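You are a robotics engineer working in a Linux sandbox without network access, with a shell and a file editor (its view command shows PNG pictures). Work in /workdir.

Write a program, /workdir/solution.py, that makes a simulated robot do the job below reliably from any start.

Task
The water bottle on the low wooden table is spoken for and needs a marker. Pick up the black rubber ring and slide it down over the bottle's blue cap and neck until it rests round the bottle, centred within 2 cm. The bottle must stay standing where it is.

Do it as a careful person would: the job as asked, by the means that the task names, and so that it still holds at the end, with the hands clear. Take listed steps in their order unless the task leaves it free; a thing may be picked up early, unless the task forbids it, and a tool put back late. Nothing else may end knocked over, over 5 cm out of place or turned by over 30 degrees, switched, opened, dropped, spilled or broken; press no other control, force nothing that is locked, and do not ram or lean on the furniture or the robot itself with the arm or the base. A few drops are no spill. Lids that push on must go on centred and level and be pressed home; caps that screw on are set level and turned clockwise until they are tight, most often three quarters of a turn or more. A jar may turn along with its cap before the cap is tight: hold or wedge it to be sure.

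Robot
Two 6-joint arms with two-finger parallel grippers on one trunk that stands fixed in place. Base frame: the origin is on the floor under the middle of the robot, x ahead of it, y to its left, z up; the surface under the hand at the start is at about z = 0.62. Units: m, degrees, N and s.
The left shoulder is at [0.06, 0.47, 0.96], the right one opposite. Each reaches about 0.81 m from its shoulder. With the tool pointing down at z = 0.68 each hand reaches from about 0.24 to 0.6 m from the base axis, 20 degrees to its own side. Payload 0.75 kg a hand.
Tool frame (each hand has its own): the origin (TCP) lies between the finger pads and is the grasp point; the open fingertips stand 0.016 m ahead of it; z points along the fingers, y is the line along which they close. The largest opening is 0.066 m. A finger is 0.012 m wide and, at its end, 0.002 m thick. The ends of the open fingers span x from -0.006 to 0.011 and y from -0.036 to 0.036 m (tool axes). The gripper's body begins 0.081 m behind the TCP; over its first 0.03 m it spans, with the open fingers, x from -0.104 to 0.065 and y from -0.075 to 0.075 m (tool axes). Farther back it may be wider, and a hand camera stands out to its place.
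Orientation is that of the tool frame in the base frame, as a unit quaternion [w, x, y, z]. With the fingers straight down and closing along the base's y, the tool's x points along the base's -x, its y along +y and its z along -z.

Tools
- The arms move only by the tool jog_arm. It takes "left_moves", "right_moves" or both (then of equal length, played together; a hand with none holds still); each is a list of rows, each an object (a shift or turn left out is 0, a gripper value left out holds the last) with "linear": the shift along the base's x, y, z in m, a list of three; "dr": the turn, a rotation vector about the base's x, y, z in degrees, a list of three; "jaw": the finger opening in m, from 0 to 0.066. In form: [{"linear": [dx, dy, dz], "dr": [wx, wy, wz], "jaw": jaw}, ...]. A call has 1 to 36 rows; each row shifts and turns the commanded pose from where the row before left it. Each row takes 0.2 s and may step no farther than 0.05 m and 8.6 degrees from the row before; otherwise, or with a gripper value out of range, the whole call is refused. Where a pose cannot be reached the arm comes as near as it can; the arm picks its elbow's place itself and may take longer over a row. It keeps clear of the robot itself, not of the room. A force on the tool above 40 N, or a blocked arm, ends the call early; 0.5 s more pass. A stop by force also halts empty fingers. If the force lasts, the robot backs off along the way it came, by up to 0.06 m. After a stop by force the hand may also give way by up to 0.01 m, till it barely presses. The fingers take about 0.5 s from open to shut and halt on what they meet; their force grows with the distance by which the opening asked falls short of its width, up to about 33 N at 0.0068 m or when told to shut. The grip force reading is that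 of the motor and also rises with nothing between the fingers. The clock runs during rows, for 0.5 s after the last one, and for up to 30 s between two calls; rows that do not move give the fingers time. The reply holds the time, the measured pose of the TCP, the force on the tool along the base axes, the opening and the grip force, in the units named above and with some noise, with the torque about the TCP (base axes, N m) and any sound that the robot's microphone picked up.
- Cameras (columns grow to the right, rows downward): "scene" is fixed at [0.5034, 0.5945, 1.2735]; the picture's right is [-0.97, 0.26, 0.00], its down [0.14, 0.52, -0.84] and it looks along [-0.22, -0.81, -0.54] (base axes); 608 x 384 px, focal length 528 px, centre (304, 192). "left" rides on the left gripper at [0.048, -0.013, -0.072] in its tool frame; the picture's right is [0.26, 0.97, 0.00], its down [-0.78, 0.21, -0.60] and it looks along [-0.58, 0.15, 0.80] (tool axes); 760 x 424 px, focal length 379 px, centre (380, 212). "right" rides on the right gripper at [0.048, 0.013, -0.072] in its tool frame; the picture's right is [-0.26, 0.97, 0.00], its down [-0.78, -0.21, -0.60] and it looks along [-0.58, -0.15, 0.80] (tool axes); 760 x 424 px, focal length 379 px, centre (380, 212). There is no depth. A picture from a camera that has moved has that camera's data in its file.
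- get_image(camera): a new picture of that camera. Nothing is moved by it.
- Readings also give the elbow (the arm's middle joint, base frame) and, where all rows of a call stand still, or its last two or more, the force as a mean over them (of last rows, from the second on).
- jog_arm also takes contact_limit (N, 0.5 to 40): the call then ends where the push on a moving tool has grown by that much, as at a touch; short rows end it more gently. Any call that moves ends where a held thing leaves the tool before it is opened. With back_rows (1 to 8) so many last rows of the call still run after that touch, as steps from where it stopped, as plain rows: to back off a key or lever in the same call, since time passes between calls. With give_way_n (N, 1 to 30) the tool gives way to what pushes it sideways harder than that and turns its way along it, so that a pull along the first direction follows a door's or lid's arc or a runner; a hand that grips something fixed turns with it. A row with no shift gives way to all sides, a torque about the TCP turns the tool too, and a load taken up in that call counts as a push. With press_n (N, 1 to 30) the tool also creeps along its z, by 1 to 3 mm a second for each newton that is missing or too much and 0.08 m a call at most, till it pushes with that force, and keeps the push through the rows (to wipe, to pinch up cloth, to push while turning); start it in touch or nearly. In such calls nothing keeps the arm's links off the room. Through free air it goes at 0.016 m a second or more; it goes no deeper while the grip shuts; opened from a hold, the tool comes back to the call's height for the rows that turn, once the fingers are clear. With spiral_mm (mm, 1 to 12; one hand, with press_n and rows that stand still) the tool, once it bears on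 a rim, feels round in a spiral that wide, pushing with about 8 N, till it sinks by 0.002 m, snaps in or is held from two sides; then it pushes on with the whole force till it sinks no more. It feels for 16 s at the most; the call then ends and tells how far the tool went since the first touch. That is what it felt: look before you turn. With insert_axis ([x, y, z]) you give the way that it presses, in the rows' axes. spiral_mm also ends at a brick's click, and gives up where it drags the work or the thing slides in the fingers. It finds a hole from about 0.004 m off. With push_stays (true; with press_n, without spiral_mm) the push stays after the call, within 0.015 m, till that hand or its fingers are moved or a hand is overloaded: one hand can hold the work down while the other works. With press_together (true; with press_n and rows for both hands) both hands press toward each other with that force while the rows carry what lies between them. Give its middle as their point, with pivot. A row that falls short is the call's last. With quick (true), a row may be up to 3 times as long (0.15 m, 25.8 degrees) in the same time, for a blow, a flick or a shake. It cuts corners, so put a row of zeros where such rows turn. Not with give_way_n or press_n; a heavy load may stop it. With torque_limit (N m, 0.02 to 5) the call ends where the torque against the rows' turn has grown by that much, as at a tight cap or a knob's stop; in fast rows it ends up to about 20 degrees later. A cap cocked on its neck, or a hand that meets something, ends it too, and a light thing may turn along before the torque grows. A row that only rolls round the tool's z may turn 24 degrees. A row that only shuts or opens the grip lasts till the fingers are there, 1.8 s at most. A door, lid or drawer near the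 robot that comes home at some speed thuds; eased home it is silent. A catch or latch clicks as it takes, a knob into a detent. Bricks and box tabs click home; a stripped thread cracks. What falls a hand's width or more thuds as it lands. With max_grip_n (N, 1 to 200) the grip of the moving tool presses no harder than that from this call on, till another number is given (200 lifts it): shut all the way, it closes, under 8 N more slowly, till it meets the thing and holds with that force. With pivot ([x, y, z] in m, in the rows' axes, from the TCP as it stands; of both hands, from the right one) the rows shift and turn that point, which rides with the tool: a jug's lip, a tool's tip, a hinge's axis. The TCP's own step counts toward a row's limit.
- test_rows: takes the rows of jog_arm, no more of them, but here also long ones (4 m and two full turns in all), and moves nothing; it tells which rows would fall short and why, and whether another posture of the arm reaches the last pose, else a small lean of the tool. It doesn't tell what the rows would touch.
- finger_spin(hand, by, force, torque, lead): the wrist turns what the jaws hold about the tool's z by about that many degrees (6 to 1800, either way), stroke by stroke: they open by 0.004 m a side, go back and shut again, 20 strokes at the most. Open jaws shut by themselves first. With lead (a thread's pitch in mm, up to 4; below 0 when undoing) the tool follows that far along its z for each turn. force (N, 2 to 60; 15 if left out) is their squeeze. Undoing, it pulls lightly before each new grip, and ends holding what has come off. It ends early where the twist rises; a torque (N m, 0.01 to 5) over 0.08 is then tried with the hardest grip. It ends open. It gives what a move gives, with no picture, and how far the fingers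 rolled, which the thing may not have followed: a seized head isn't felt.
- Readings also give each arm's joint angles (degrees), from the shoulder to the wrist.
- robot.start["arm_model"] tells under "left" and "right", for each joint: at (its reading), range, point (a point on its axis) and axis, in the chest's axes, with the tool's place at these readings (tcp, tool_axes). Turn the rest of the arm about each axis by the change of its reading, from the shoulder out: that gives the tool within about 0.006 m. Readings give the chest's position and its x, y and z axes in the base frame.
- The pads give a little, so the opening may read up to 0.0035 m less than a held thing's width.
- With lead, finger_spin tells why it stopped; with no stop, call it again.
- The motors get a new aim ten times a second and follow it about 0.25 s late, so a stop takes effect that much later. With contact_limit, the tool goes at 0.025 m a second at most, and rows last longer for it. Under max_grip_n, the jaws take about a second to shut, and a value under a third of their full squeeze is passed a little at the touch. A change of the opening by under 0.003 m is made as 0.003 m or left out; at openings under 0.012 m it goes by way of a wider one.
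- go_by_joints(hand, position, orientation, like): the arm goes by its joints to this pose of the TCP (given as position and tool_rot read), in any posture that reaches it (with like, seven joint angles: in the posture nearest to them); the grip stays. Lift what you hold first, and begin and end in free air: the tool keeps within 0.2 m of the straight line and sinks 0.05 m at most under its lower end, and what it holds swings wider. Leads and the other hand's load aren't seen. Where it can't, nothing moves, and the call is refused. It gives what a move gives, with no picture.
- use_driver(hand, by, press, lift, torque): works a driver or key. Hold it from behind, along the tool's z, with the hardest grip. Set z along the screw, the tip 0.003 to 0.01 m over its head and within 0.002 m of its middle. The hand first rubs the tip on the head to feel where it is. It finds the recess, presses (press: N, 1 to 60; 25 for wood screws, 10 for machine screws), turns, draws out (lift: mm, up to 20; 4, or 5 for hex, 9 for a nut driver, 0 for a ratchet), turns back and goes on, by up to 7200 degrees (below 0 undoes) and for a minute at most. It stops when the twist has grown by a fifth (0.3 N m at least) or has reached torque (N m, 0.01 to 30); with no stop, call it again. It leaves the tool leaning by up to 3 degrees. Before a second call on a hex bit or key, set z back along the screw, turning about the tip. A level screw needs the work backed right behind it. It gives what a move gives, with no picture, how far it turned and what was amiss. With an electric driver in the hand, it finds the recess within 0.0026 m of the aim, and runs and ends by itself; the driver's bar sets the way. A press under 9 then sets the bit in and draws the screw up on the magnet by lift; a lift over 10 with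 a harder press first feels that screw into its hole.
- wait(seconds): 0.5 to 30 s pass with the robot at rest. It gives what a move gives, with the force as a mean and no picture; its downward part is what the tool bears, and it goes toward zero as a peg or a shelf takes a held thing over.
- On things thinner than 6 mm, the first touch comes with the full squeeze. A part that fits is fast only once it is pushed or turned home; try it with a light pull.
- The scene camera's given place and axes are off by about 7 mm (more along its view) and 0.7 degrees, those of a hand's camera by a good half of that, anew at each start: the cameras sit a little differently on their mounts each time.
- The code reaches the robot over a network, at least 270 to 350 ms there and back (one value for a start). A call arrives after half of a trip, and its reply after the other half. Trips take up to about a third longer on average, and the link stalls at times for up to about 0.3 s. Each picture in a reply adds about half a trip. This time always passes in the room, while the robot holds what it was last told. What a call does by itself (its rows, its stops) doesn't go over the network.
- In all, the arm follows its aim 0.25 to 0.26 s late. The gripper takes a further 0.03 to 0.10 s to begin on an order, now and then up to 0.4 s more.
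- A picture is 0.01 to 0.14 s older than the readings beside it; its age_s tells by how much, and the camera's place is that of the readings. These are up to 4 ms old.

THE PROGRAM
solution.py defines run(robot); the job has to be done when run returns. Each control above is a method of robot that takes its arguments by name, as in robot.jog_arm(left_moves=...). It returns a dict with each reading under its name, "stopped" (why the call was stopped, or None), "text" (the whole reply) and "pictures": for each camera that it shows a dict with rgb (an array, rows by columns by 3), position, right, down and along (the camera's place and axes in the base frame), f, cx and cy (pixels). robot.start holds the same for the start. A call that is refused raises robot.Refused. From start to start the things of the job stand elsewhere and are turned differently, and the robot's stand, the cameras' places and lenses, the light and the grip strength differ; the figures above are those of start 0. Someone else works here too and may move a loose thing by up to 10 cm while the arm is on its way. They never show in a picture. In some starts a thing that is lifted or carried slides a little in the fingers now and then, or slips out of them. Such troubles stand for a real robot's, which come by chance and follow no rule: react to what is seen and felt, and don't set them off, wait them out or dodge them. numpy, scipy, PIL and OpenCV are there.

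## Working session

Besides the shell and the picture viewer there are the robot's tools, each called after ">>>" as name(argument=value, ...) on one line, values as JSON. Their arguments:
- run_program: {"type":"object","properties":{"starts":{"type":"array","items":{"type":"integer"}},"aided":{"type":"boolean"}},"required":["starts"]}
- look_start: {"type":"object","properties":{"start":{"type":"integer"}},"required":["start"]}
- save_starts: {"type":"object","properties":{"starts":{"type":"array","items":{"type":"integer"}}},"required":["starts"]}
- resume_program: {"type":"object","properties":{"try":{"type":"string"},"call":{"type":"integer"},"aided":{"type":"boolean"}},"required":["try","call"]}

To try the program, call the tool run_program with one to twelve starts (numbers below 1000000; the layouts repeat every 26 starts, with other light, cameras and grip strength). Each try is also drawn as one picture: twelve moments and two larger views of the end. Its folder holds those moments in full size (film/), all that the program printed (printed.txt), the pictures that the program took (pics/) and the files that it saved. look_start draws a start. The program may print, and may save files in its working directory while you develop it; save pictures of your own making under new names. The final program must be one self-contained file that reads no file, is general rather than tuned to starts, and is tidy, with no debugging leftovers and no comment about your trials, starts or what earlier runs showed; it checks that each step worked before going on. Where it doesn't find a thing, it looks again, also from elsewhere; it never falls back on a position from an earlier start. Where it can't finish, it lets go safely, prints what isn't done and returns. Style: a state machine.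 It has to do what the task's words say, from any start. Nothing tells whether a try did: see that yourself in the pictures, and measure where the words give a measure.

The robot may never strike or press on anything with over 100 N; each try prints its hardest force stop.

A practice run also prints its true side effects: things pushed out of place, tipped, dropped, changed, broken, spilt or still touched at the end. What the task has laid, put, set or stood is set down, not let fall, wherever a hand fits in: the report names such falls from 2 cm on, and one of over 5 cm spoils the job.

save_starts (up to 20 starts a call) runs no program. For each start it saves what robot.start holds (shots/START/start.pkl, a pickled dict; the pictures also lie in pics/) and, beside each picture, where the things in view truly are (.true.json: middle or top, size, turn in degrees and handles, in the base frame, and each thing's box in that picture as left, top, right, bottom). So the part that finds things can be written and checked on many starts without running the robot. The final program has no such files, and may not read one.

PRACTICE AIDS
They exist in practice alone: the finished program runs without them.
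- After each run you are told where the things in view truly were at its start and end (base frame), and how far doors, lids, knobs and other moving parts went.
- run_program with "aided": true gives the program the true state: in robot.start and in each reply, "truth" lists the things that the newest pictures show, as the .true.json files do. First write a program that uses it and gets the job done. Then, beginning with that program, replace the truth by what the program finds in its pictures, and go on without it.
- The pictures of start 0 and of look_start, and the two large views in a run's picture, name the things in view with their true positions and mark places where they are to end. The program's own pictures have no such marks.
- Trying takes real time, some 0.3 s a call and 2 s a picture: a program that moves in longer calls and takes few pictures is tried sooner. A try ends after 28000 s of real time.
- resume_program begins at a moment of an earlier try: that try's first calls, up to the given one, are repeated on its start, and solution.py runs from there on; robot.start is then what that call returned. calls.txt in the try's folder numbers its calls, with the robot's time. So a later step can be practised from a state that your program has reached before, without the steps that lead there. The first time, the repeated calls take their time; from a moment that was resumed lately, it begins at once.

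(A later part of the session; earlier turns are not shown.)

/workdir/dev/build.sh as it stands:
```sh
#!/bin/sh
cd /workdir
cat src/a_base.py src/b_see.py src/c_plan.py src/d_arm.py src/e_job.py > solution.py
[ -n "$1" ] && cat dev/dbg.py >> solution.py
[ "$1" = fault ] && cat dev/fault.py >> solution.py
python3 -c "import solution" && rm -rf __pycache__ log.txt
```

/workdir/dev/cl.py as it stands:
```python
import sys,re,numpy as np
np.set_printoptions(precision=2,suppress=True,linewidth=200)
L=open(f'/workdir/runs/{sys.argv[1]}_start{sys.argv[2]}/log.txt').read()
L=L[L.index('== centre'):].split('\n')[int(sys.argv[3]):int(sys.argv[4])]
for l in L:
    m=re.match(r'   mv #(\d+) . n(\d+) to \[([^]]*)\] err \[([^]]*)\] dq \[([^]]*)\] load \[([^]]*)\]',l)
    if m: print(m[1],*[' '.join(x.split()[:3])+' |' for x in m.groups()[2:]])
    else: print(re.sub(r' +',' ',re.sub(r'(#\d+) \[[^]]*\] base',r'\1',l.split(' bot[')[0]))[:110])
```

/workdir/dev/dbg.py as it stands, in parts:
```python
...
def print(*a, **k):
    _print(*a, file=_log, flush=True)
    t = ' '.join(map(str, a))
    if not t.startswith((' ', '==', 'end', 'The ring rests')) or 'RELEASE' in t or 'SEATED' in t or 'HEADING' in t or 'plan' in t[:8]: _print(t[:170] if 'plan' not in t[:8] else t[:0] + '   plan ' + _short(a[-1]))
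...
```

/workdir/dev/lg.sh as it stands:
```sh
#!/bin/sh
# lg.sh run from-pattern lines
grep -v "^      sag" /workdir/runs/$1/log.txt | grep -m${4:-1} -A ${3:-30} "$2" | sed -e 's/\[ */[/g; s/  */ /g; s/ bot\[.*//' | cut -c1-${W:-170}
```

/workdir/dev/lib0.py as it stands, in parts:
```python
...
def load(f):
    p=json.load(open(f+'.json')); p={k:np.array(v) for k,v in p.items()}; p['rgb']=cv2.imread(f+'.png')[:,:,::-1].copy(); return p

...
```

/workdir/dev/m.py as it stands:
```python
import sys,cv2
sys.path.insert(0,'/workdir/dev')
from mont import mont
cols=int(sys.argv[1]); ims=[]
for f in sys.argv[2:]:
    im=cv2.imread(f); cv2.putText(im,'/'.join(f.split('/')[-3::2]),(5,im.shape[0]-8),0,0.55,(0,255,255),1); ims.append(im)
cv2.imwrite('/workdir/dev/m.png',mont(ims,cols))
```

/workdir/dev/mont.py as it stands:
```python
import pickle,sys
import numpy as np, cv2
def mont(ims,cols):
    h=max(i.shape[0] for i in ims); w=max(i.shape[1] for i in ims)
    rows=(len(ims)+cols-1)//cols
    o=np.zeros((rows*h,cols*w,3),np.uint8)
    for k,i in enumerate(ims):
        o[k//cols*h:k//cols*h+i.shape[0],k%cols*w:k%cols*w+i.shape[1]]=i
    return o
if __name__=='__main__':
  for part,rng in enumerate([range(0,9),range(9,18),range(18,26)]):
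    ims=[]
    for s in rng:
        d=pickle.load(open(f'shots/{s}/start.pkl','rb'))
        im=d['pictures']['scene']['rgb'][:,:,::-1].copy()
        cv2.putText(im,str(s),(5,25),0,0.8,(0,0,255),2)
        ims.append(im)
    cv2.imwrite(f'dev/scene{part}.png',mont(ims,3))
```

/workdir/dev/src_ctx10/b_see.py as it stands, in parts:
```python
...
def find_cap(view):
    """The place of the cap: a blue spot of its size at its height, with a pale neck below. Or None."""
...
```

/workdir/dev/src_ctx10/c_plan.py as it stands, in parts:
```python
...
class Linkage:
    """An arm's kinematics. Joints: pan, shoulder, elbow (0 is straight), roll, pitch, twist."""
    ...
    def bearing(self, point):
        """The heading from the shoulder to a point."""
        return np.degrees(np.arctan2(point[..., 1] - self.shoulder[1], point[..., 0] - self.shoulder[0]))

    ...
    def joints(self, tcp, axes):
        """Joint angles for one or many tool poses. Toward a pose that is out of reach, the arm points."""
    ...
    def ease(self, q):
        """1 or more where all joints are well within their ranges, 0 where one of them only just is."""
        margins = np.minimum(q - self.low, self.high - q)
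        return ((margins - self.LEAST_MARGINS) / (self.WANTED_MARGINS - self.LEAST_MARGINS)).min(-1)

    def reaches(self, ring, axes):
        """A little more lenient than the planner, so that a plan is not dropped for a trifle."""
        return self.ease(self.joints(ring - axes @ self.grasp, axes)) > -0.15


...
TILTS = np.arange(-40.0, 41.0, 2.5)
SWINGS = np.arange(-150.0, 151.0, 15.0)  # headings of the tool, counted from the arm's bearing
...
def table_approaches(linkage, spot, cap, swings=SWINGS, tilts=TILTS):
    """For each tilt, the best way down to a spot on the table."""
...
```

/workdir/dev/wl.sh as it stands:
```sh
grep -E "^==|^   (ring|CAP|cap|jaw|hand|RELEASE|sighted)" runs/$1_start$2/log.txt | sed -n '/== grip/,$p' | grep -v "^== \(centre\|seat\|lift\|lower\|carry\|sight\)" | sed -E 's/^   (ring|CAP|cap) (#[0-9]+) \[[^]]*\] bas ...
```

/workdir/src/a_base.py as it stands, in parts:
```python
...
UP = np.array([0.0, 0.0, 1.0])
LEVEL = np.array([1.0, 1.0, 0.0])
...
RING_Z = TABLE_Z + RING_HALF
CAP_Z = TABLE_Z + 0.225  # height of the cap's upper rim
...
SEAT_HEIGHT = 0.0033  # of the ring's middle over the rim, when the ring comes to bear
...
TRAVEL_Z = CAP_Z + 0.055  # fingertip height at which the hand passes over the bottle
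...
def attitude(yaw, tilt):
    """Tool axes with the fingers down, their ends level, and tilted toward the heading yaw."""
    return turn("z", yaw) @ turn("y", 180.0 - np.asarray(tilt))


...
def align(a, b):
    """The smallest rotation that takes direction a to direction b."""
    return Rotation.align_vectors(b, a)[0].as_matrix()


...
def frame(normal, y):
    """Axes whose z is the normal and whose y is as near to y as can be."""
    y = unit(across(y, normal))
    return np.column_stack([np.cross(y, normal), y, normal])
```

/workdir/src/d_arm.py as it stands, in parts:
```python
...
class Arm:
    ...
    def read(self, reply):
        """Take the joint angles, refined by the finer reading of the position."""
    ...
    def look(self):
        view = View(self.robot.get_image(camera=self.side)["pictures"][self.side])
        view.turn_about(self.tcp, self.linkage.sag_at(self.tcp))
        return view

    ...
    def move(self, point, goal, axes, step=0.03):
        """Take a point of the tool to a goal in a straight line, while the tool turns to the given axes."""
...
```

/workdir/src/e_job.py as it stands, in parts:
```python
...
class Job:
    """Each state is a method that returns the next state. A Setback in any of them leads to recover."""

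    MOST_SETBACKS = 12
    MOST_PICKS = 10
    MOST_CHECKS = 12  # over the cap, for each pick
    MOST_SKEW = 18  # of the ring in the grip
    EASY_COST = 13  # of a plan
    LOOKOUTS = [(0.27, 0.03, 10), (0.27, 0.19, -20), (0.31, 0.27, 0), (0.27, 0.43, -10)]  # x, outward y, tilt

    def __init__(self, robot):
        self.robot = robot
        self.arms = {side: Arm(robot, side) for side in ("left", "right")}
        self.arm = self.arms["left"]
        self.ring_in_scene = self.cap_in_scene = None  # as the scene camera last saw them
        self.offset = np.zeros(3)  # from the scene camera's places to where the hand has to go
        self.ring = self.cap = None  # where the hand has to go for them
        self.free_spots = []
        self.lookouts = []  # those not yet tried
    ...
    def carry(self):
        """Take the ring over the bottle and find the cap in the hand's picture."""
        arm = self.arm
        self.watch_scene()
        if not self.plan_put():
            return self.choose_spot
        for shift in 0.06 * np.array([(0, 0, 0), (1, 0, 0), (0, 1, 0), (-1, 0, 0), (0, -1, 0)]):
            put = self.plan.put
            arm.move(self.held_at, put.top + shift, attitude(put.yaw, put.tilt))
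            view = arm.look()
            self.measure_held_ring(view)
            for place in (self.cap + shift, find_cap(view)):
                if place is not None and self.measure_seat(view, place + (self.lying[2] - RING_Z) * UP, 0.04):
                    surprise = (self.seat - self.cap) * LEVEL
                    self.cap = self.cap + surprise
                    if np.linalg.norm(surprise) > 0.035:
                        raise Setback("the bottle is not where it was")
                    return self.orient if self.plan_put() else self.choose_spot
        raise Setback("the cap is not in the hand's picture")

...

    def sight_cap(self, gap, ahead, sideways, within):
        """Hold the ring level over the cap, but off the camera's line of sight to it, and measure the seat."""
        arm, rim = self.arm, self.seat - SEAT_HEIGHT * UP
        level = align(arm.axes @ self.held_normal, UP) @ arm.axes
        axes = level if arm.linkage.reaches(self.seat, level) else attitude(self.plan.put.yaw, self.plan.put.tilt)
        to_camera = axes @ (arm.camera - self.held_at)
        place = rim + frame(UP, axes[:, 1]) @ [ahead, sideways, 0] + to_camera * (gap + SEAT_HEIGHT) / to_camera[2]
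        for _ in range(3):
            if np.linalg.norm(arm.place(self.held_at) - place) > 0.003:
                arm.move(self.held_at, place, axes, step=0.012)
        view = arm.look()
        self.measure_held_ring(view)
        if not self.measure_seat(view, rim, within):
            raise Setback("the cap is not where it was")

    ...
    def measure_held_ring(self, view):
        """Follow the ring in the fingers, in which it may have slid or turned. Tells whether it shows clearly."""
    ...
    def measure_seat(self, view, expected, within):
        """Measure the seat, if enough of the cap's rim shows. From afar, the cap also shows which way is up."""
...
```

```bash
cd /workdir && cp -r src dev/src_ctx11 && python3 - <<'E'
p='src/e_job.py'; s=open(p).read()
old=s[s.index("        for shift in 0.06 * np.array("):s.index("                    surprise = (self.seat - self.cap) * LEVEL")]
new='''        axes = attitude(self.plan.put.yaw, self.plan.put.tilt)
        for ahead, sideways in self.CAP_LOOKOUTS:
            arm.move(self.held_at, self.sighting_place(self.cap, axes, TRAVEL_Z - CAP_Z, ahead, sideways), axes)
            view = arm.look()
            self.measure_held_ring(view)
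            for place in (self.cap, find_cap(view)):
                if place is not None and self.measure_seat(view, place + (self.lying[2] - RING_Z) * UP, 0.04):
'''
s=s.replace(old,new)
s=s.replace('''(0.27, 0.43, -10)]  # x, outward y, tilt
''','''(0.27, 0.43, -10)]  # x, outward y, tilt
    CAP_LOOKOUTS = [(0.028, 0.0), (0.05, 0.0), (0.028, 0.04), (0.028, -0.04), (0.0, 0.0)]  # ahead, sideways
''')
old=s[s.index("    def sight_cap("):s.index("        for _ in range(3):\n            if np.linalg.norm(arm.place(self.held_at) - place)")]
new='''    def sighting_place(self, rim, axes, height, ahead, sideways):
        """A place for the held ring at a height over the cap's rim, off the camera's line of sight to the cap."""
        to_camera = axes @ (self.arm.camera - self.held_at)
        return rim + frame(UP, axes[:, 1]) @ [ahead, sideways, 0] + to_camera * height / to_camera[2]

    def sight_cap(self, gap, ahead, sideways, within):
        """Hold the ring level at a sighting place, and measure the seat."""
        arm, rim = self.arm, self.seat - SEAT_HEIGHT * UP
        level = align(arm.axes @ self.held_normal, UP) @ arm.axes
        axes = level if arm.linkage.reaches(self.seat, level) else attitude(self.plan.put.yaw, self.plan.put.tilt)
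        place = self.sighting_place(rim, axes, gap + SEAT_HEIGHT, ahead, sideways)
'''
s=s.replace(old,new)
open(p,'w').write(s)
E
diff dev/src_ctx11/e_job.py src/e_job.py; sh dev/build.sh dev && echo ok
```

```text
13a14
>     CAP_LOOKOUTS = [(0.028, 0.0), (0.05, 0.0), (0.028, 0.04), (0.028, -0.04), (0.0, 0.0)]  # ahead, sideways
201,203c202,204
<         for shift in 0.06 * np.array([(0, 0, 0), (1, 0, 0), (0, 1, 0), (-1, 0, 0), (0, -1, 0)]):
<             put = self.plan.put
<             arm.move(self.held_at, put.top + shift, attitude(put.yaw, put.tilt))
---
>         axes = attitude(self.plan.put.yaw, self.plan.put.tilt)
>         for ahead, sideways in self.CAP_LOOKOUTS:
>             arm.move(self.held_at, self.sighting_place(self.cap, axes, TRAVEL_Z - CAP_Z, ahead, sideways), axes)
206c207
<             for place in (self.cap + shift, find_cap(view)):
---
>             for place in (self.cap, find_cap(view)):
343a345,349
>     def sighting_place(self, rim, axes, height, ahead, sideways):
>         """A place for the held ring at a height over the cap's rim, off the camera's line of sight to the cap."""
>         to_camera = axes @ (self.arm.camera - self.held_at)
>         return rim + frame(UP, axes[:, 1]) @ [ahead, sideways, 0] + to_camera * height / to_camera[2]
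> 
345c351
<         """Hold the ring level over the cap, but off the camera's line of sight to it, and measure the seat."""
---
>         """Hold the ring level at a sighting place, and measure the seat."""
349,350c355
<         to_camera = axes @ (arm.camera - self.held_at)
<         place = rim + frame(UP, axes[:, 1]) @ [ahead, sideways, 0] + to_camera * (gap + SEAT_HEIGHT) / to_camera[2]
---
>         place = self.sighting_place(rim, axes, gap + SEAT_HEIGHT, ahead, sideways)
ok
```

>>> run_program(starts=[2014,2013,2019,2017,2022,2023,2024,2025,2026,2027,2028,2029], aided=true)

```text
start 2014: the program ran to its end; ended at 164 s after 82 calls; force stops 0; side effects: none; picture: runs/123_start2014/film.png
truly, at the start (base frame, m): rubber sealing ring middle [0.4, 0.089, 0.623], turned 18.0 degrees; water bottle middle [0.324, 0.18, 0.733], turned 28.0 degrees; copper washer middle [0.462, -0.2, 0.622], turned 90.0 degrees
truly, at the end (base frame, m): rubber sealing ring middle [0.335, 0.186, 0.84], turned -36.0 degrees; water bottle middle [0.324, 0.18, 0.733], turned 28.0 degrees; napkin middle [0.349, 0.9, 0.622], its own corners [[0.479, 0.839, 0.621], [0.477, 0.845, 0.622], [0.471, 0.841, 0.623], [0.469, 0.837, 0.624]], 26% lying open
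   plan left c0.0 yaw -19 tilt -2.5 spot None
   HEADING [30.6  25.19 -4.01 -3.85  4.01  0.76] [-2.25  1.74  7.88]
   RELEASE miss [-0.05  0.21  1.3 ] checks 1 protr 2.1 op 0.0062 # 48
   SEATED [-43.79  26.07  93.26] q 0.57  ring[0.335, 0.186, 0.84] t67 bot[0.324, 0.18] t0
Setback: the ring is not on the cap.
The ring is nowhere to be seen on the table.
Not done: the ring is not on the bottle.

start 2013: the program ran to its end; ended at 131 s after 78 calls; force stops 0; side effects: none; picture: runs/123_start2013/film.png
truly, at the start (base frame, m): rubber sealing ring middle [0.346, 0.005, 0.623], turned 155.0 degrees; water bottle middle [0.42, 0.41, 0.733], turned 156.0 degrees; copper washer middle [0.46, -0.076, 0.622], turned 90.0 degrees
truly, at the end (base frame, m): rubber sealing ring middle [0.42, 0.41, 0.849], turned -168.0 degrees; water bottle middle [0.42, 0.41, 0.733], turned 157.0 degrees; napkin middle [0.399, 0.9, 0.622], its own corners [[0.529, 0.839, 0.621], [0.527, 0.845, 0.622], [0.521, 0.841, 0.623], [0.519, 0.837, 0.624]], 26% lying open
   plan left c0.4 yaw -45 tilt 7.5 spot None
   HEADING [ 6.19 40.4  -0.79  0.32 -1.42  0.59] [-0.54 -1.94 -0.73]
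   RELEASE miss [-0.16 -0.31  1.35] checks 3 protr 1.0 op 0.0062 # 71
   SEATED [-0.19 -0.7  -0.05] q 0.93  ring[0.42, 0.41, 0.849] t1 bot[0.42, 0.41] t0

start 2019: the program ran to its end; ended at 249 s after 139 calls; force stops 0; side effects: none; picture: runs/123_start2019/film.png
truly, at the start (base frame, m): rubber sealing ring middle [0.402, -0.145, 0.623], turned 146.0 degrees; water bottle middle [0.505, 0.045, 0.733], turned 62.0 degrees; copper washer middle [0.504, -0.25, 0.622], turned 90.0 degrees
truly, at the end (base frame, m): rubber sealing ring middle [0.503, 0.048, 0.847], turned -141.0 degrees; water bottle middle [0.505, 0.045, 0.733], turned 62.0 degrees; napkin middle [0.399, 0.85, 0.622], its own corners [[0.529, 0.79, 0.621], [0.527, 0.796, 0.622], [0.521, 0.791, 0.623], [0.518, 0.787, 0.624]], 26% lying open
   plan right c7.8 yaw 45 tilt 0.0 spot [ 0.31 -0.03  0.62]
   plan left c3.7 yaw -79 tilt 20.0 spot None
   HEADING [16.91 39.2  -4.6   3.33 -1.51  0.89] [ 7.89  0.05 -4.83]
   RELEASE miss [-0.11  0.26  3.32] checks 1 protr 1.9 op 0.0059 # 131
   SEATED [3.36 0.88 2.65] q 0.65  ring[0.503, 0.048, 0.847] t27 bot[0.505, 0.045] t0

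start 2017: the program ran to its end; ended at 197 s after 112 calls; force stops 0; side effects: none; picture: runs/123_start2017/film.png
truly, at the start (base frame, m): rubber sealing ring middle [0.495, -0.051, 0.623], turned 39.0 degrees; water bottle middle [0.393, 0.293, 0.733], turned -33.0 degrees
truly, at the end (base frame, m): rubber sealing ring middle [0.393, 0.293, 0.849], turned 47.0 degrees; water bottle middle [0.393, 0.293, 0.733], turned -33.0 degrees
   plan right c8.8 yaw 28 tilt 25.0 spot [0.41 0.01 0.62]
   plan left c1.1 yaw -38 tilt 12.5 spot None
   HEADING [21.8  34.7   1.3  -1.21  0.95 -0.42] [-1.18  0.07  2.15]
   RELEASE miss [-0.21  0.19  2.13] checks 2 protr 1.9 op 0.0062 # 105
   SEATED [0.16 0.54 0.08] q 0.94  ring[0.393, 0.293, 0.849] t1 bot[0.393, 0.293] t0

start 2022: the program ran to its end; ended at 104 s after 55 calls; force stops 0; side effects: none; picture: runs/123_start2022/film.png
truly, at the start (base frame, m): rubber sealing ring middle [0.288, 0.015, 0.623], turned -98.0 degrees; water bottle middle [0.499, 0.095, 0.733], turned 108.0 degrees; copper washer middle [0.374, -0.25, 0.622], turned 90.0 degrees
truly, at the end (base frame, m): rubber sealing ring middle [0.499, 0.094, 0.849], turned -38.0 degrees; water bottle middle [0.499, 0.095, 0.733], turned 108.0 degrees
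   plan left c1.0 yaw -93 tilt 10.0 spot None
   HEADING [28.1  32.    0.    0.82 -0.08  0.58] [ 2.78  1.77 -0.88]
   RELEASE miss [-0.27 -0.18  2.59] checks 1 protr 2.1 op 0.006 # 47
   SEATED [ 0.02 -0.34 -0.54] q 0.89  ring[0.499, 0.094, 0.849] t1 bot[0.499, 0.095] t0

start 2023: the program ran to its end; ended at 172 s after 100 calls; force stops 0; side effects: none; picture: runs/123_start2023/film.png
truly, at the start (base frame, m): rubber sealing ring middle [0.388, -0.031, 0.623], turned -102.0 degrees; water bottle middle [0.448, -0.099, 0.733], turned -148.0 degrees
truly, at the end (base frame, m): rubber sealing ring middle [0.449, -0.1, 0.849], turned 26.0 degrees; water bottle middle [0.448, -0.099, 0.733], turned -148.0 degrees
   plan right c0.8 yaw 187 tilt -22.5 spot None
   HEADING [26.   25.6  -2.61  0.19  0.32 -0.04] [-0.56  0.62  0.15]
   RELEASE miss [ 0.06 -0.41  2.25] checks 5 protr 0.9 op 0.0057 # 93
   SEATED [-1.11 -1.11 -1.09] q 0.90  ring[0.449, -0.1, 0.849] t5 bot[0.448, -0.099] t0

start 2024: the program ran to its end; ended at 129 s after 76 calls; force stops 0; side effects: none; picture: runs/123_start2024/film.png
truly, at the start (base frame, m): rubber sealing ring middle [0.38, 0.047, 0.623], turned -119.0 degrees; water bottle middle [0.474, 0.005, 0.733], turned 8.0 degrees
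truly, at the end (base frame, m): rubber sealing ring middle [0.473, 0.005, 0.848], turned -171.0 degrees; water bottle middle [0.474, 0.005, 0.733], turned 8.0 degrees; napkin middle [0.351, -0.8, 0.622], its own corners [[0.221, -0.739, 0.621], [0.223, -0.745, 0.622], [0.229, -0.741, 0.623], [0.231, -0.737, 0.624]], 26% lying open
   plan left c3.8 yaw 22 tilt 22.5 spot None
   HEADING [24.69 33.62 -1.2  -1.94  0.47 -0.76] [-2.55 -3.47  2.43]
   RELEASE miss [ 0.17 -0.32  2.91] checks 1 protr 2.4 op 0.0059 # 69
   SEATED [-0.02 -0.53  2.11] q 0.64  ring[0.473, 0.005, 0.848] t8 bot[0.474, 0.005] t0

start 2025: the program ran to its end; ended at 102 s after 55 calls; force stops 0; side effects: none; picture: runs/123_start2025/film.png
truly, at the start (base frame, m): rubber sealing ring middle [0.365, 0.075, 0.623], turned 25.0 degrees; water bottle middle [0.303, 0.319, 0.733], turned 91.0 degrees; copper washer middle [0.41, -0.051, 0.622], turned 90.0 degrees
truly, at the end (base frame, m): rubber sealing ring middle [0.303, 0.318, 0.849], turned 43.0 degrees; water bottle middle [0.303, 0.319, 0.733], turned 91.0 degrees; napkin middle [0.349, 0.9, 0.622], its own corners [[0.479, 0.839, 0.621], [0.477, 0.845, 0.622], [0.471, 0.841, 0.623], [0.469, 0.837, 0.624]], 26% lying open
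   plan left c0.1 yaw -52 tilt -5.0 spot None
   HEADING [24.41 32.6  -3.81 -1.91  0.3   0.93] [-3.25  0.79  2.35]
   RELEASE miss [-0.03  0.21  1.47] checks 1 protr 1.9 op 0.0062 # 48
   SEATED [-0.1  -0.41 -0.5 ] q 0.90  ring[0.303, 0.318, 0.849] t2 bot[0.303, 0.319] t0

start 2026: the program ran to its end; ended at 195 s after 106 calls; force stops 0; side effects: none; picture: runs/123_start2026/film.png
truly, at the start (base frame, m): rubber sealing ring middle [0.36, -0.075, 0.623], turned -37.0 degrees; water bottle middle [0.411, 0.364, 0.733], turned -16.0 degrees; copper washer middle [0.46, -0.104, 0.622], turned 90.0 degrees
truly, at the end (base frame, m): rubber sealing ring middle [0.412, 0.364, 0.849], turned -3.0 degrees; water bottle middle [0.411, 0.364, 0.733], turned -16.0 degrees
   plan right c5.2 yaw 68 tilt 12.5 spot [0.31 0.03 0.62]
   plan left c0.0 yaw -60 tilt 0.0 spot None
   HEADING [13.6  39.41 -0.6  -1.49 -0.4   0.63] [-0.54 -0.56  1.72]
   RELEASE miss [-0.03  0.08  1.92] checks 1 protr 2.1 op 0.0062 # 99
   SEATED [-0.71 -0.47 -0.39] q 0.87  ring[0.412, 0.364, 0.849] t2 bot[0.411, 0.364] t0

start 2027: the program ran to its end; ended at 140 s after 50 calls; force stops 0; side effects: none; picture: runs/123_start2027/film.png
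truly, at the start (base frame, m): rubber sealing ring middle [0.569, -0.138, 0.623], turned 132.0 degrees; water bottle middle [0.301, 0.151, 0.733], turned 45.0 degrees; copper washer middle [0.46, -0.242, 0.622], turned 90.0 degrees
truly, at the end (base frame, m): rubber sealing ring middle [0.569, -0.138, 0.623], turned 132.0 degrees; water bottle middle [0.301, 0.151, 0.733], turned 45.0 degrees; napkin middle [0.399, 0.95, 0.622], its own corners [[0.529, 0.889, 0.621], [0.527, 0.895, 0.622], [0.521, 0.891, 0.623], [0.519, 0.887, 0.624]], 26% lying open
   plan right c6.0 yaw -118 tilt -30.0 spot None
Setback: the plan does not suit the place where the ring truly lies.
   plan right c5.9 yaw 19 tilt 25.0 spot [0.3  0.02 0.62]
Setback: the plan does not suit the place where the ring truly lies.
   plan None
   plan None
   plan None
   plan None
   plan None
   plan None
   plan None
   plan None
   plan None
No arm can take the ring to the cap without touching the bottle.
Not done: the ring is not on the bottle.

start 2028: the program ran to its end; ended at 182 s after 107 calls; force stops 0; side effects: none; picture: runs/123_start2028/film.png
truly, at the start (base frame, m): rubber sealing ring middle [0.362, 0.0, 0.623], turned 124.0 degrees; water bottle middle [0.513, 0.015, 0.733], turned -29.0 degrees; copper washer middle [0.4, -0.187, 0.622], turned 45.0 degrees
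truly, at the end (base frame, m): rubber sealing ring middle [0.513, 0.015, 0.849], turned 121.0 degrees; water bottle middle [0.513, 0.015, 0.733], turned -29.0 degrees
   plan left c6.2 yaw -26 tilt 25.0 spot None
   HEADING [23.31 36.09  3.   -3.11  1.57  0.52] [-2.51 -0.37  4.58]
   RELEASE miss [0.17 0.   3.34] checks 1 protr 1.9 op 0.0059 # 100
   SEATED [-0.12  0.03  0.23] q 0.81  ring[0.513, 0.015, 0.849] t1 bot[0.513, 0.015] t0

start 2029: the program ran to its end; ended at 131 s after 81 calls; force stops 0; side effects: none; picture: runs/123_start2029/film.png
truly, at the start (base frame, m): rubber sealing ring middle [0.355, -0.058, 0.623], turned 73.0 degrees; water bottle middle [0.524, 0.057, 0.733], turned 72.0 degrees
truly, at the end (base frame, m): rubber sealing ring middle [0.524, 0.059, 0.848], turned 76.0 degrees; water bottle middle [0.524, 0.057, 0.733], turned 72.0 degrees; napkin middle [0.549, 0.8, 0.622], its own corners [[0.679, 0.739, 0.621], [0.677, 0.745, 0.622], [0.671, 0.741, 0.623], [0.669, 0.737, 0.624]], 26% lying open
   plan left c5.8 yaw -46 tilt 22.5 spot None
   HEADING [25.81 28.2   0.2   1.61 -0.91  0.01] [ 1.59  0.44 -2.71]
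   RELEASE miss [0.36 0.21 1.94] checks 2 protr 1.2 op 0.0049 # 74
   SEATED [0.59 1.04 1.62] q 0.76  ring[0.524, 0.059, 0.848] t14 bot[0.524, 0.057] t0
```

```bash
cd /workdir && sh dev/wl.sh 123 2014 | head -50; python3 dev/cl.py 123 2014 28 52; ls runs/123_start2014/ runs/123_start2014/pics | head -70
```

```text
== grip #21 ring[0.4, 0.089, 0.623] t0 b0
 jaw (0.0,) 0.0121 6.0 ring[0.4, 0.089, 0.623] t0 b0
 jaw (0.0,) 0.0062 7.9 ring[0.401, 0.091, 0.623] t0 b0
ring #25 [398.06 86.87 620.55] n [ 0.12 -0.51] q 0.84 ring[0.401, 0.091, 0.623] t0 b0
ring #29 [386.87 86.47 902.39] n [0.12 0.25] q 1.01 ring[0.388, 0.092, 0.905] t1 b0
ring #32 [333.88 179.58 905.84] n [0.12 0.72] q 0.99 ring[0.336, 0.183, 0.908] t1 b0
CAP #32 [322.1 178.42 841.98] n [0.09 0.6 ] q 0.55 ring[0.336, 0.183, 0.908] t1 b0
== orient #32 ring[0.336, 0.183, 0.908] t1 b0
ring #34 [313.38 161.09 879.52] n [-0.28 0.02] q 0.99 ring[0.316, 0.164, 0.882] t1 b0
CAP #34 [324.36 176.27 842.31] n [-0.24 -0.28] q 0.48 ring[0.316, 0.164, 0.882] t1 b0
ring #36 [343.94 186.16 875.66] n [0.23 0.08] q 0.99 ring[0.346, 0.189, 0.877] t1 b0
CAP #36 [320.76 180.24 842.61] n [-0.57 -0.26] q 0.45 ring[0.346, 0.189, 0.877] t1 b0
ring #38 [327.57 173.69 870.21] n [ 0.34 -0.13] q 0.91 ring[0.329, 0.179, 0.872] t1 b0
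CAP #38 [322.91 174.33 843.01] n [ 0.66 -0.56] q 0.56 ring[0.329, 0.179, 0.872] t1 b0
ring #40 [327.93 171.61 860.36] n [ 0.49 -0.06] q 0.73 ring[0.329, 0.177, 0.862] t0 b0
CAP #40 [323.3 174.01 843.05] n [ 0. -0.] q 0.43 ring[0.329, 0.177, 0.862] t0 b0
== check #46 ring[0.324, 0.18, 0.85] t2 b0
ring #48 [323.26 174.22 847.66] n [ 1.42 -1.02] q 0.70 ring[0.324, 0.18, 0.85] t2 b0
cap #48 [323.3 174.01 843.05] n [-0. 0.] q 0.00 ring[0.324, 0.18, 0.85] t2 b0
 RELEASE miss [-0.05 0.21 1.3 ] checks 1 protr 2.1 op 0.0062 # 48
== release #48 ring[0.324, 0.18, 0.85] t2 b0
 jaw (0.016,) 0.0164 0.0 ring[0.33, 0.182, 0.844] t55 b1
== verify #49 ring[0.33, 0.182, 0.844] t55 b1
 jaw (0.066,) 0.0659 0.0 ring[0.335, 0.186, 0.84] t67 b0
== recover #52 ring[0.335, 0.186, 0.84] t67 b0
== survey #53 ring[0.335, 0.186, 0.84] t67 b0
== choose #56 ring[0.335, 0.186, 0.84] t67 b0
== search #56 ring[0.335, 0.186, 0.84] t67 b0
 jaw (0.066,) 0.0659 0.1 ring[0.335, 0.186, 0.84] t67 b0
== choose #59 ring[0.335, 0.186, 0.84] t67 b0
== search #59 ring[0.335, 0.186, 0.84] t67 b0
 jaw (0.066,) 0.0659 0.0 ring[0.335, 0.186, 0.84] t67 b0
== choose #62 ring[0.335, 0.186, 0.84] t67 b0
== search #62 ring[0.335, 0.186, 0.84] t67 b0
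 jaw (0.066,) 0.0659 0.0 ring[0.335, 0.186, 0.84] t67 b0
== choose #65 ring[0.335, 0.186, 0.84] t67 b0
== search #65 ring[0.335, 0.186, 0.84] t67 b0
 jaw (0.066,) 0.0659 0.1 ring[0.335, 0.186, 0.84] t67 b0
== choose #68 ring[0.335, 0.186, 0.84] t67 b0
== search #68 ring[0.335, 0.186, 0.84] t67 b0
 jaw (0.066,) 0.0659 0.0 ring[0.335, 0.186, 0.84] t67 b0
== choose #72 ring[0.335, 0.186, 0.84] t67 b0
== search #72 ring[0.335, 0.186, 0.84] t67 b0
 jaw (0.066,) 0.0659 0.1 ring[0.335, 0.186, 0.84] t67 b0
== choose #75 ring[0.335, 0.186, 0.84] t67 b0
== search #75 ring[0.335, 0.186, 0.84] t67 b0
 jaw (0.066,) 0.0659 0.1 ring[0.335, 0.186, 0.84] t67 b0
== choose #78 ring[0.335, 0.186, 0.84] t67 b0
== search #78 ring[0.335, 0.186, 0.84] t67 b0
 jaw (0.066,) 0.0659 0.0 ring[0.335, 0.186, 0.84] t67 b0
== search #59 t=111.7 ring[0.335, 0.186, 0.84] t67
 jaw (0.066,) 0.0659 0.0 ring[0.335, 0.186, 0.84] t67
61 271.14 187.31 1052.99 | 1.1 -2.65 3.02 | -0.1 0.46 -1.28 | -0.08 -0.81 0.61 |
== choose #62 t=117.2 ring[0.335, 0.186, 0.84] t67
== search #62 t=117.2 ring[0.335, 0.186, 0.84] t67
 jaw (0.066,) 0.0659 0.0 ring[0.335, 0.186, 0.84] t67
64 307.76 272.08 1053.39 | -2.27 2.16 3.4 | 0.14 -0.73 0.12 | -0.25 -0.07 0.48 |
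== choose #65 t=122.6 ring[0.335, 0.186, 0.84] t67
== search #65 t=122.6 ring[0.335, 0.186, 0.84] t67
 jaw (0.066,) 0.0659 0.1 ring[0.335, 0.186, 0.84] t67
67 271.45 430.81 1051.91 | 1.24 0.77 1.98 | 0.08 -0.29 -0.2 | -0.34 0.22 0.68 |
== choose #68 t=128.1 ring[0.335, 0.186, 0.84] t67
== search #68 t=128.1 ring[0.335, 0.186, 0.84] t67
69 328.29 837.81 959.75 | -1.59 -1.94 -10.29 | 0.06 0.5 1.21 | -0.4 -0.27 -0.53 |
 jaw (0.066,) 0.0659 0.0 ring[0.335, 0.186, 0.84] t67
71 272.35 -29.48 1050.01 | 2.34 0.58 0.01 | -0.14 0.51 -0.8 | 0.69 -0.85 1.27 |
== choose #72 t=142.5 ring[0.335, 0.186, 0.84] t67
== search #72 t=142.5 ring[0.335, 0.186, 0.84] t67
 jaw (0.066,) 0.0659 0.1 ring[0.335, 0.186, 0.84] t67
74 269.71 -189.53 1053.89 | -0.4 0.25 4.02 | 0.03 -0.62 -0.1 | 0.65 -0.23 1.38 |
== choose #75 t=148.0 ring[0.335, 0.186, 0.84] t67
== search #75 t=148.0 ring[0.335, 0.186, 0.84] t67
 jaw (0.066,) 0.0659 0.1 ring[0.335, 0.186, 0.84] t67
77 310.29 -271.32 1053.7 | 0.24 -1.37 3.71 | -0.27 -0.29 -0.4 | 0.92 0.05 1.78 |
runs/123_start2014/:
calls.txt
film
film.png
log.txt
pics
printed.txt
solution.py
state_48.pkl

runs/123_start2014/pics:
000_left.json
000_left.png
000_right.json
000_right.png
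000_scene.json
000_scene.png
001_scene.json
001_scene.png
007_scene.json
007_scene.png
009_scene.json
009_scene.png
011_scene.json
011_scene.png
012_left.json
012_left.png
016_left.json
016_left.png
018_left.json
018_left.png
020_left.json
020_left.png
023_left.json
023_left.png
025_left.json
025_left.png
030_left.json
030_left.png
031_scene.json
031_scene.png
035_left.json
035_left.png
036_scene.json
036_scene.png
038_left.json
038_left.png
041_left.json
041_left.png
043_left.json
043_left.png
046_left.json
046_left.png
048_left.json
048_left.png
058_left.json
058_left.png
063_left.json
063_left.png
066_scene.json
066_scene.png
069_scene.json
069_scene.png
073_left.json
073_left.png
076_left.json
076_left.png
080_left.json
080_left.png
084_left.json
```

```bash
cd /workdir && W=220 sh dev/lg.sh 123_start2027 "== get_ready" 60
```

```text
== get_ready #0 t=0.0 ring[0.569, -0.138, 0.623] t0
== survey #0 t=0.0 ring[0.569, -0.138, 0.623] t0
== choose #1 t=0.0 ring[0.569, -0.138, 0.623] t0
 plan [565.5 -159. 622.5] [294.68 138.19 845. ] Plan(cost=np.float64(6.046394749886163), side='right', pick=Approach(cost=np.float64(4.396499647071984), yaw=np.float64(-118.39882214022853), tilt=np.float64(-30.0), top=ar
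== approach #1 t=0.0 ring[0.569, -0.138, 0.623] t0
 mv #2 l n27 to [329.05 839.67 964.26] err [-0.97 0.08 -5.8 ] dq [0.5 0.87 -0.22 -0.91 0.5 0.4 ] load [-0.5 -0.87 0.22 0.93 -0.5 -0.51] F [-10.6, -16.6, -6.2] e1.73 op 65.9
 jaw (0.05,) 0.0505 0.0 ring[0.569, -0.138, 0.623] t0
 mv #4 r n31 to [541.33 -168.66 891.87] err [-2.76 -1.28 -7.71] dq [0.58 0.74 -0.53 -2.79 1.09 2.56] load [-0.57 -0.76 0.6 2.59 -1.11 -2.73] F [-17.7, -7.4, -1.2] e2.00 op 50.5
 mv #6 r n7 to [546.18 -168.73 804.84] err [1.72 -1.69 3.01] dq [0.03 -0.36 -0.13 -1.49 -0.01 1.91] load [-0.57 -0.4 0.73 4.08 -1.1 -4.64] F [4.3, 3.4, 5.5] e2.24 op 50.5
 mv #8 r n9 to [541.64 -174.6 679.13] err [-2.86 -7.37 -2.67] dq [-0.07 -0.59 1.71 -1.12 -1.6 1.34] load [-0.5 0.19 -0.98 5.2 0.5 -5.98] F [-12.6, -6.3, 9.5] e0.95 op 50.5
 ring #10 [16.9 -38.13 132.95] base [565.16 -169.33 639.62] n [-0.04 -0.03] q 0.05 ring[0.569, -0.138, 0.623] t0
 ring #10 [-4.94 -64.89 152.01] base [563.34 -135.42 619.54] n [-2.5 2.26] q 0.94 ring[0.569, -0.138, 0.623] t0
Setback: the plan does not suit the place where the ring truly lies.
 mv #12 r n13 to [541.8 -158.75 896.89] err [-1.96 7.72 -3.21] dq [0.1 1.14 -1.16 2.51 1.2 -3.44] load [-0.61 -0.95 0.18 2.7 -0.7 -2.78] F [-2.5, -0.2, -9.2] e2.02 op 50.5
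 offset [-4.9 28.64 -4.02]
== choose #12 t=32.4 ring[0.569, -0.138, 0.623] t0
 plan [560.6 -130.36 618.48] [289.77 166.84 845. ] Plan(cost=np.float64(5.867202763968942), side='right', pick=Approach(cost=np.float64(3.356473982354922), yaw=np.float64(19.155940583741888), tilt=np.float64(25.0), top=a
== approach #12 t=32.4 ring[0.569, -0.138, 0.623] t0
 jaw (0.05,) 0.0505 0.1 ring[0.569, -0.138, 0.623] t0
 mv #15 r n39 to [526.23 -156.48 900.34] err [-2.15 0.09 0.35] dq [-0.91 -0.73 1.01 3.94 -1.28 -3.66] load [0.3 -0.2 -0.84 -1.24 0.64 1.01] F [18.2, 12.3, -0.8] e2.08 op 50.5
 mv #17 r n7 to [527.74 -154.87 798.56] err [-0.95 2.28 3.62] dq [0.19 -0.38 -0.1 0.48 0.28 -0.69] load [0.11 0.18 -0.8 -1.73 0.37 1.69] F [4.2, 2.8, 6.3] e2.00 op 50.5
 mv #19 r n8 to [524.48 -160.85 661.53] err [-4.15 -3.62 -4.97] dq [-0.09 0.07 1.19 -1.33 -0.96 1.08] load [0.2 0.11 -1.99 -0.4 1.33 0.62] F [-10.1, -8.6, 9.0] e0.49 op 50.5
 ring #21 [32.84 -30.98 159.61] base [565.08 -117.9 620.06] n [-1.65 -1.21] q 0.97 ring[0.569, -0.138, 0.623] t0
Setback: the plan does not suit the place where the ring truly lies.
 mv #23 r n13 to [530.37 -156.03 901.19] err [1.85 1.19 1.24] dq [-0.15 0.54 -1.38 0.92 1.25 -0.79] load [0.34 -0.43 -0.61 -1.45 0.08 1.59] F [2.2, 1.0, -6.6] e2.08 op 50.5
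 offset [2.41 40.68 -5.53]
== choose #23 t=57.5 ring[0.569, -0.138, 0.623] t0
 plan [567.91 -118.32 616.97] [297.09 178.88 845. ] None
== search #23 t=57.5 ring[0.569, -0.138, 0.623] t0
 mv #24 r n28 to [329.69 -840.52 972.79] err [-0.28 -0.47 2.8 ] dq [0.08 -0.08 -0.4 -0.34 0.42 0.95] load [0.26 -0.35 -0.21 -1.03 -0.34 0.61] F [-11.4, 15.3, -6.5] e1.87 op 50.5
 jaw (0.066,) 0.0659 0.0 ring[0.569, -0.138, 0.623] t0
 mv #26 l n32 to [269.73 29.01 1051.01] err [-0.27 -0.98 1.01] dq [-0.08 0.19 -0.48 0.01 0.26 -0.2 ] load [-0.43 -1.06 0.72 0.89 -0.75 -0.47] F [-8.9, 18.9, -10.2] e1.16 op 65.9
== choose #27 t=74.7 ring[0.569, -0.138, 0.623] t0
 plan [567.91 -118.32 616.97] [297.09 178.88 845. ] None
== search #27 t=74.7 ring[0.569, -0.138, 0.623] t0
 jaw (0.066,) 0.0659 0.0 ring[0.569, -0.138, 0.623] t0
 mv #29 l n10 to [270.23 189.06 1052.8 ] err [0.12 -0.74 2.93] dq [-0.04 -0.46 -0.11 -0.03 -0.36 -0.6 ] load [-0.39 -0.64 0.9 0.92 -0.47 -0.1 ] F [11.4, -15.7, 5.1] e0.76 op 65.9
== choose #30 t=81.6 ring[0.569, -0.138, 0.623] t0
 plan [567.91 -118.32 616.97] [297.09 178.88 845. ] None
== search #30 t=81.6 ring[0.569, -0.138, 0.623] t0
 jaw (0.066,) 0.0659 0.0 ring[0.569, -0.138, 0.623] t0
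 mv #32 l n9 to [310.82 272.12 1052.4 ] err [0.74 2.06 2.4 ] dq [0.18 -0.2 -0.24 0.31 0.34 0.3 ] load [-0.56 -0.44 1.14 0.75 -0.8 -0.57] F [11.1, -10.2, 6.7] e2.57 op 65.9
== choose #33 t=88.4 ring[0.569, -0.138, 0.623] t0
 plan [567.91 -118.32 616.97] [297.09 178.88 845. ] None
== search #33 t=88.4 ring[0.569, -0.138, 0.623] t0
 jaw (0.066,) 0.0659 0.0 ring[0.569, -0.138, 0.623] t0
 mv #35 l n10 to [267.89 430.81 1051.13] err [-2.26 0.88 1.18] dq [0.2 -0.84 0.41 -0.09 -0.17 0. ] load [-0.76 0.4 0.73 0.7 -0.64 -0.72] F [11.4, -3.8, 3.9] e1.95 op 65.9
== choose #36 t=95.4 ring[0.569, -0.138, 0.623] t0
 plan [567.91 -118.32 616.97] [297.09 178.88 845. ] None
== search #36 t=95.4 ring[0.569, -0.138, 0.623] t0
 mv #37 l n17 to [332.2 836.31 956.78] err [2.41 -3.34 -13.29] dq [-0.4 1.14 0.81 -0.21 -0.49 0.1 ] load [-0.36 -0.73 -0.08 1. -0.25 -0.54] F [-11.1, -16.1, -5.5] e1.78 op 65.9
 jaw (0.066,) 0.0655 0.1 ring[0.569, -0.138, 0.623] t0
 mv #39 r n32 to [272.2 -28.23 1049.81] err [2.24 1.87 -0.19] dq [-0.12 0.91 -1.37 -0.07 0.86 0.31] load [0.46 -1.3 1.21 -0.89 -1.21 0.48] F [-7.4, -19.3, -9.8] e1.30 op 65.5
== choose #40 t=111.6 ring[0.569, -0.138, 0.623] t0
 plan [567.91 -118.32 616.97] [297.09 178.88 845. ] None
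== search #40 t=111.6 ring[0.569, -0.138, 0.623] t0
 jaw (0.066,) 0.0655 0.1 ring[0.569, -0.138, 0.623] t0
 mv #42 r n10 to [270.93 -189.45 1053.49] err [0.81 0.34 3.62] dq [-0.04 -0.48 -0.21 -0.05 -0.29 0.49] load [0.5 -0.83 1.43 -0.7 -0.92 0.04] F [9.8, 16.1, 4.7] e1.10 op 65.5
== choose #43 t=118.7 ring[0.569, -0.138, 0.623] t0
 plan [567.91 -118.32 616.97] [297.09 178.88 845. ] None
== search #43 t=118.7 ring[0.569, -0.138, 0.623] t0
```

```bash
cd /workdir && ls shots | head -50 | tr '\n' ' '; cat > /tmp/p.py <<'E'
import pickle, sys, numpy as np
sys.path.insert(0,'/workdir')
src=''.join(open(f'/workdir/src/{n}.py').read() for n in 'a_base b_see c_plan d_arm e_job'.split())
exec(src)
np.set_printoptions(precision=2, suppress=True, linewidth=200)
st=pickle.load(open('/workdir/shots/25/start.pkl','rb'))
L={s:Linkage(st,s) for s in ('left','right')}
print(L['right'].low,L['right'].high, L['right'].shoulder, L['right'].upper, L['right'].fore, L['right'].hand)
cap=np.array([.297,.179,.845])
for ring in ([.5606,-.130,.6185],[.5679,-.1183,.617],[.569,-.138,.6225]):
    ring=np.array(ring)
    a=table_approaches(L['right'],ring,cap)
    print(ring,[(x.tilt,round(x.yaw),round(x.cost,1)) for x in a if x.cost<1000])
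    best=[]
    for t in TILTS:
        for sw in SWINGS:
            ax=attitude(L['right'].bearing(ring)+sw,t); q=L['right'].joints(ring-ax@L['right'].grasp,ax)
            best.append((L['right'].ease(q),t,sw,q))
    best.sort(key=lambda x:-x[0])
    for b in best[:4]: print('   ',b)
E
python3 /tmp/p.py
```

```text
0 1 10 1000 1001 1002 1003 1004 1005 1006 1007 1008 1009 1010 1011 1012 1013 1014 1015 1016 1017 1018 1019 1020 1021 1022 1023 1024 1025 1026 1027 1028 1029 1030 1031 1032 1033 1034 1035 1036 1037 1038 1039 1040 1041 1042 1043 1044 1045 1046 [-120.  -60.   18. -120.   11. -170.] [120.    81.11 150.   120.   122.   170.  ] [ 0.06 -0.47  0.96] 0.305822611982829 0.2999846829423129 0.1997181514034215
[ 0.56 -0.13  0.62] [(np.float64(-40.0), -116, np.float64(13.2)), (np.float64(-37.5), -116, np.float64(10.1)), (np.float64(-35.0), -116, np.float64(8.2)), (np.float64(-32.5), -116, np.float64(7.0)), (np.float64(-30.0), -116, np.float64(6.5)), (np.float64(-27.5), -116, np.float64(6.4)), (np.float64(25.0), 19, np.float64(3.4)), (np.float64(27.5), 19, np.float64(3.7)), (np.float64(30.0), 4, np.float64(4.5)), (np.float64(32.5), 4, np.float64(5.0)), (np.float64(35.0), 4, np.float64(6.0)), (np.float64(37.5), 4, np.float64(7.9)), (np.float64(40.0), 4, np.float64(10.8))]
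    (np.float64(0.3267836107626668), np.float64(27.5), np.float64(-15.0), array([ 35.41,  77.46,  58.43, -23.33,  19.01,  36.66]))
    (np.float64(0.2986704152587874), np.float64(27.5), np.float64(0.0), array([32.5 , 77.56, 58.19,  2.69, 16.78, -4.07]))
    (np.float64(0.2002384142691369), np.float64(35.0), np.float64(-30.0), array([ 39.75,  77.91,  61.4 , -61.6 ,  22.29,  90.05]))
    (np.float64(0.19796028903357005), np.float64(-35.0), np.float64(-150.0), array([28.34, 77.91, 62.22, 63.41, 22.06, 87.76]))
[ 0.57 -0.12  0.62] []
    (np.float64(-0.02761080733753423), np.float64(32.5), np.float64(-15.0), array([ 36.41,  78.7 ,  58.36, -38.01,  14.53,  51.32]))
    (np.float64(-0.15084079411150647), np.float64(30.0), np.float64(-15.0), array([ 36.15,  79.13,  55.99, -27.57,  17.82,  40.77]))
    (np.float64(-0.16487167635615055), np.float64(30.0), np.float64(0.0), array([33.03, 79.18, 55.87,  3.23, 14.98, -4.56]))
    (np.float64(-0.21731074359092162), np.float64(35.0), np.float64(-15.0), array([ 36.67,  78.43,  60.5 , -53.36,  12.04,  66.79]))
[ 0.57 -0.14  0.62] [(np.float64(-40.0), -117, np.float64(12.7)), (np.float64(-37.5), -117, np.float64(9.7)), (np.float64(-35.0), -117, np.float64(7.8)), (np.float64(-32.5), -117, np.float64(6.7)), (np.float64(-30.0), -117, np.float64(6.1)), (np.float64(-27.5), -117, np.float64(6.0)), (np.float64(25.0), 18, np.float64(3.1)), (np.float64(27.5), 18, np.float64(3.3)), (np.float64(30.0), 3, np.float64(4.2)), (np.float64(32.5), 3, np.float64(4.6)), (np.float64(35.0), 3, np.float64(5.6)), (np.float64(37.5), 3, np.float64(7.5)), (np.float64(40.0), 3, np.float64(10.4))]
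    (np.float64(0.3935750034878335), np.float64(27.5), np.float64(-15.0), array([ 34.33,  77.23,  57.9 , -22.48,  19.7 ,  35.75]))
    (np.float64(0.36494076665054614), np.float64(27.5), np.float64(0.0), array([31.44, 77.33, 57.66,  2.56, 17.54, -3.93]))
    (np.float64(0.2834097761902277), np.float64(-35.0), np.float64(-150.0), array([27.31, 77.61, 61.8 , 61.84, 22.37, 89.48]))
    (np.float64(0.28226104398018087), np.float64(35.0), np.float64(-30.0), array([ 38.65,  77.62,  60.96, -60.06,  22.62,  88.37]))
```

```bash
cd /workdir && W=220 sh dev/lg.sh 123_start2014 "== centre" 24; python3 dev/m.py 2 runs/123_start2014/pics/{046,048,058,063}_left.png
```

```text
== centre #40 t=72.5 ring[0.329, 0.177, 0.862] t0
 mv #41 l n1 to [337.72 186.81 852.46] err [1.28 -0.56 -0.49] dq [0.08 0.21 -0.23 0. -0.05 -0.2 ] load [-0.25 -0.13 -0.6 0.67 0.27 -0.56] F [1.3, -0.6, 5.3] e2.27 op 6.2
 mv #42 l n1 to [336.32 187.92 851.47] err [0.25 0.32 0.13] dq [-0.08 -0.03 0.02 0.31 0. 0. ] load [-0.18 -0.1 -0.63 0.36 0.27 -0.56] F [4.7, -4.7, 0.4] e2.26 op 6.2
 mv #43 l n1 to [335.91 187.74 851.47] err [0.22 -0.05 0.23] dq [0.03 0.02 -0.08 -0.02 0.08 0. ] load [-0.21 -0.12 -0.6 0.38 0.19 -0.56] F [0.6, 0.7, -2.8] e2.26 op 6.2
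 mv #44 l n1 to [335.17 187.67 851.59] err [-0.38 -0.07 0.24] dq [-0.05 0.01 -0.06 0.01 0.18 -0.1 ] load [-0.15 -0.12 -0.57 0.37 0.01 -0.46] F [0.7, 1.3, -3.0] e2.26 op 6.2
 mv #45 l n1 to [334.59 188.34 848.41] err [0.27 -0.23 1.51] dq [0.01 -0.25 0.05 0. -0.08 0.1 ] load [-0.16 0.13 -0.62 0.37 0.09 -0.56] F [-1.5, 0.7, 5.7] e2.26 op 6.2
 mv #46 l n1 to [334.54 188.49 845.83] err [0.25 -0.17 -1.08] dq [0.01 0.17 -0.03 0. -0.12 0. ] load [-0.17 -0.04 -0.59 0.37 0.2 -0.56] F [-5.3, 6.2, 2.1] e2.26 op 6.2
== check #46 t=81.3 ring[0.324, 0.18, 0.85] t2
 mv #47 l n1 to [334.43 188.59 845.83] err [-0.1 0.1 -0. ] dq [-0. -0.01 0.02 -0. 0.01 0. ] load [-0.17 -0.03 -0.61 0.37 0.19 -0.56] F [-2.4, 2.9, -2.9] e2.26 op 6.2
 ring #48 [-16.94 -16.06 97.06] base [323.26 174.22 847.66] n [1.42 -1.02] q 0.70 ring[0.324, 0.18, 0.85] t2
 cap #48 [-17.21 -18.43 101. ] base [323.3 174.01 843.05] n [-0. 0.] q 0.00 ring[0.324, 0.18, 0.85] t2
 RELEASE miss [-0.05 0.21 1.3 ] checks 1 protr 2.1 op 0.0062 # 48
== release #48 t=82.6 ring[0.324, 0.18, 0.85] t2
 jaw (0.016,) 0.0164 0.0 ring[0.33, 0.182, 0.844] t55
== verify #49 t=85.2 ring[0.33, 0.182, 0.844] t55
 mv #50 l n1 to [337.34 185.24 863.88] err [-0.9 -0.12 -0.76] dq [-0.07 0.13 -0.04 -0.09 0.17 0. ] load [-0.18 -0.12 -0.52 0.47 -0.04 -0.56] F [7.1, -7.7, -6.2] e2.27 op 16.4
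 jaw (0.066,) 0.0659 0.0 ring[0.335, 0.186, 0.84] t67
 SEATED [-43.79 26.07 93.26] q 0.57 ring[0.335, 0.186, 0.84] t67
Setback: the ring is not on the cap.
== recover #52 t=89.3 ring[0.335, 0.186, 0.84] t67
 mv #53 l n5 to [338.05 185.07 899.08] err [0.7 -0.2 -0.92] dq [0.03 0.19 -0.09 0.06 -0.07 -0.03] load [-0.17 -0.31 -0.43 0.47 0.04 -0.43] F [0.6, -1.6, -9.0] e2.41 op 65.9
== survey #53 t=94.9 ring[0.335, 0.186, 0.84] t67
 mv #55 l n26 to [328.33 839.35 969.6 ] err [-1.68 -0.62 -0.4 ] dq [0.17 -0.25 0.45 -0.11 -0.14 0.36] load [-0.33 -0.07 -0.88 0.63 0.17 -0.66] F [-10.0, -13.5, -4.6] e1.81 op 65.9
== choose #56 t=101.8 ring[0.335, 0.186, 0.84] t67
== search #56 t=101.8 ring[0.335, 0.186, 0.84] t67
```

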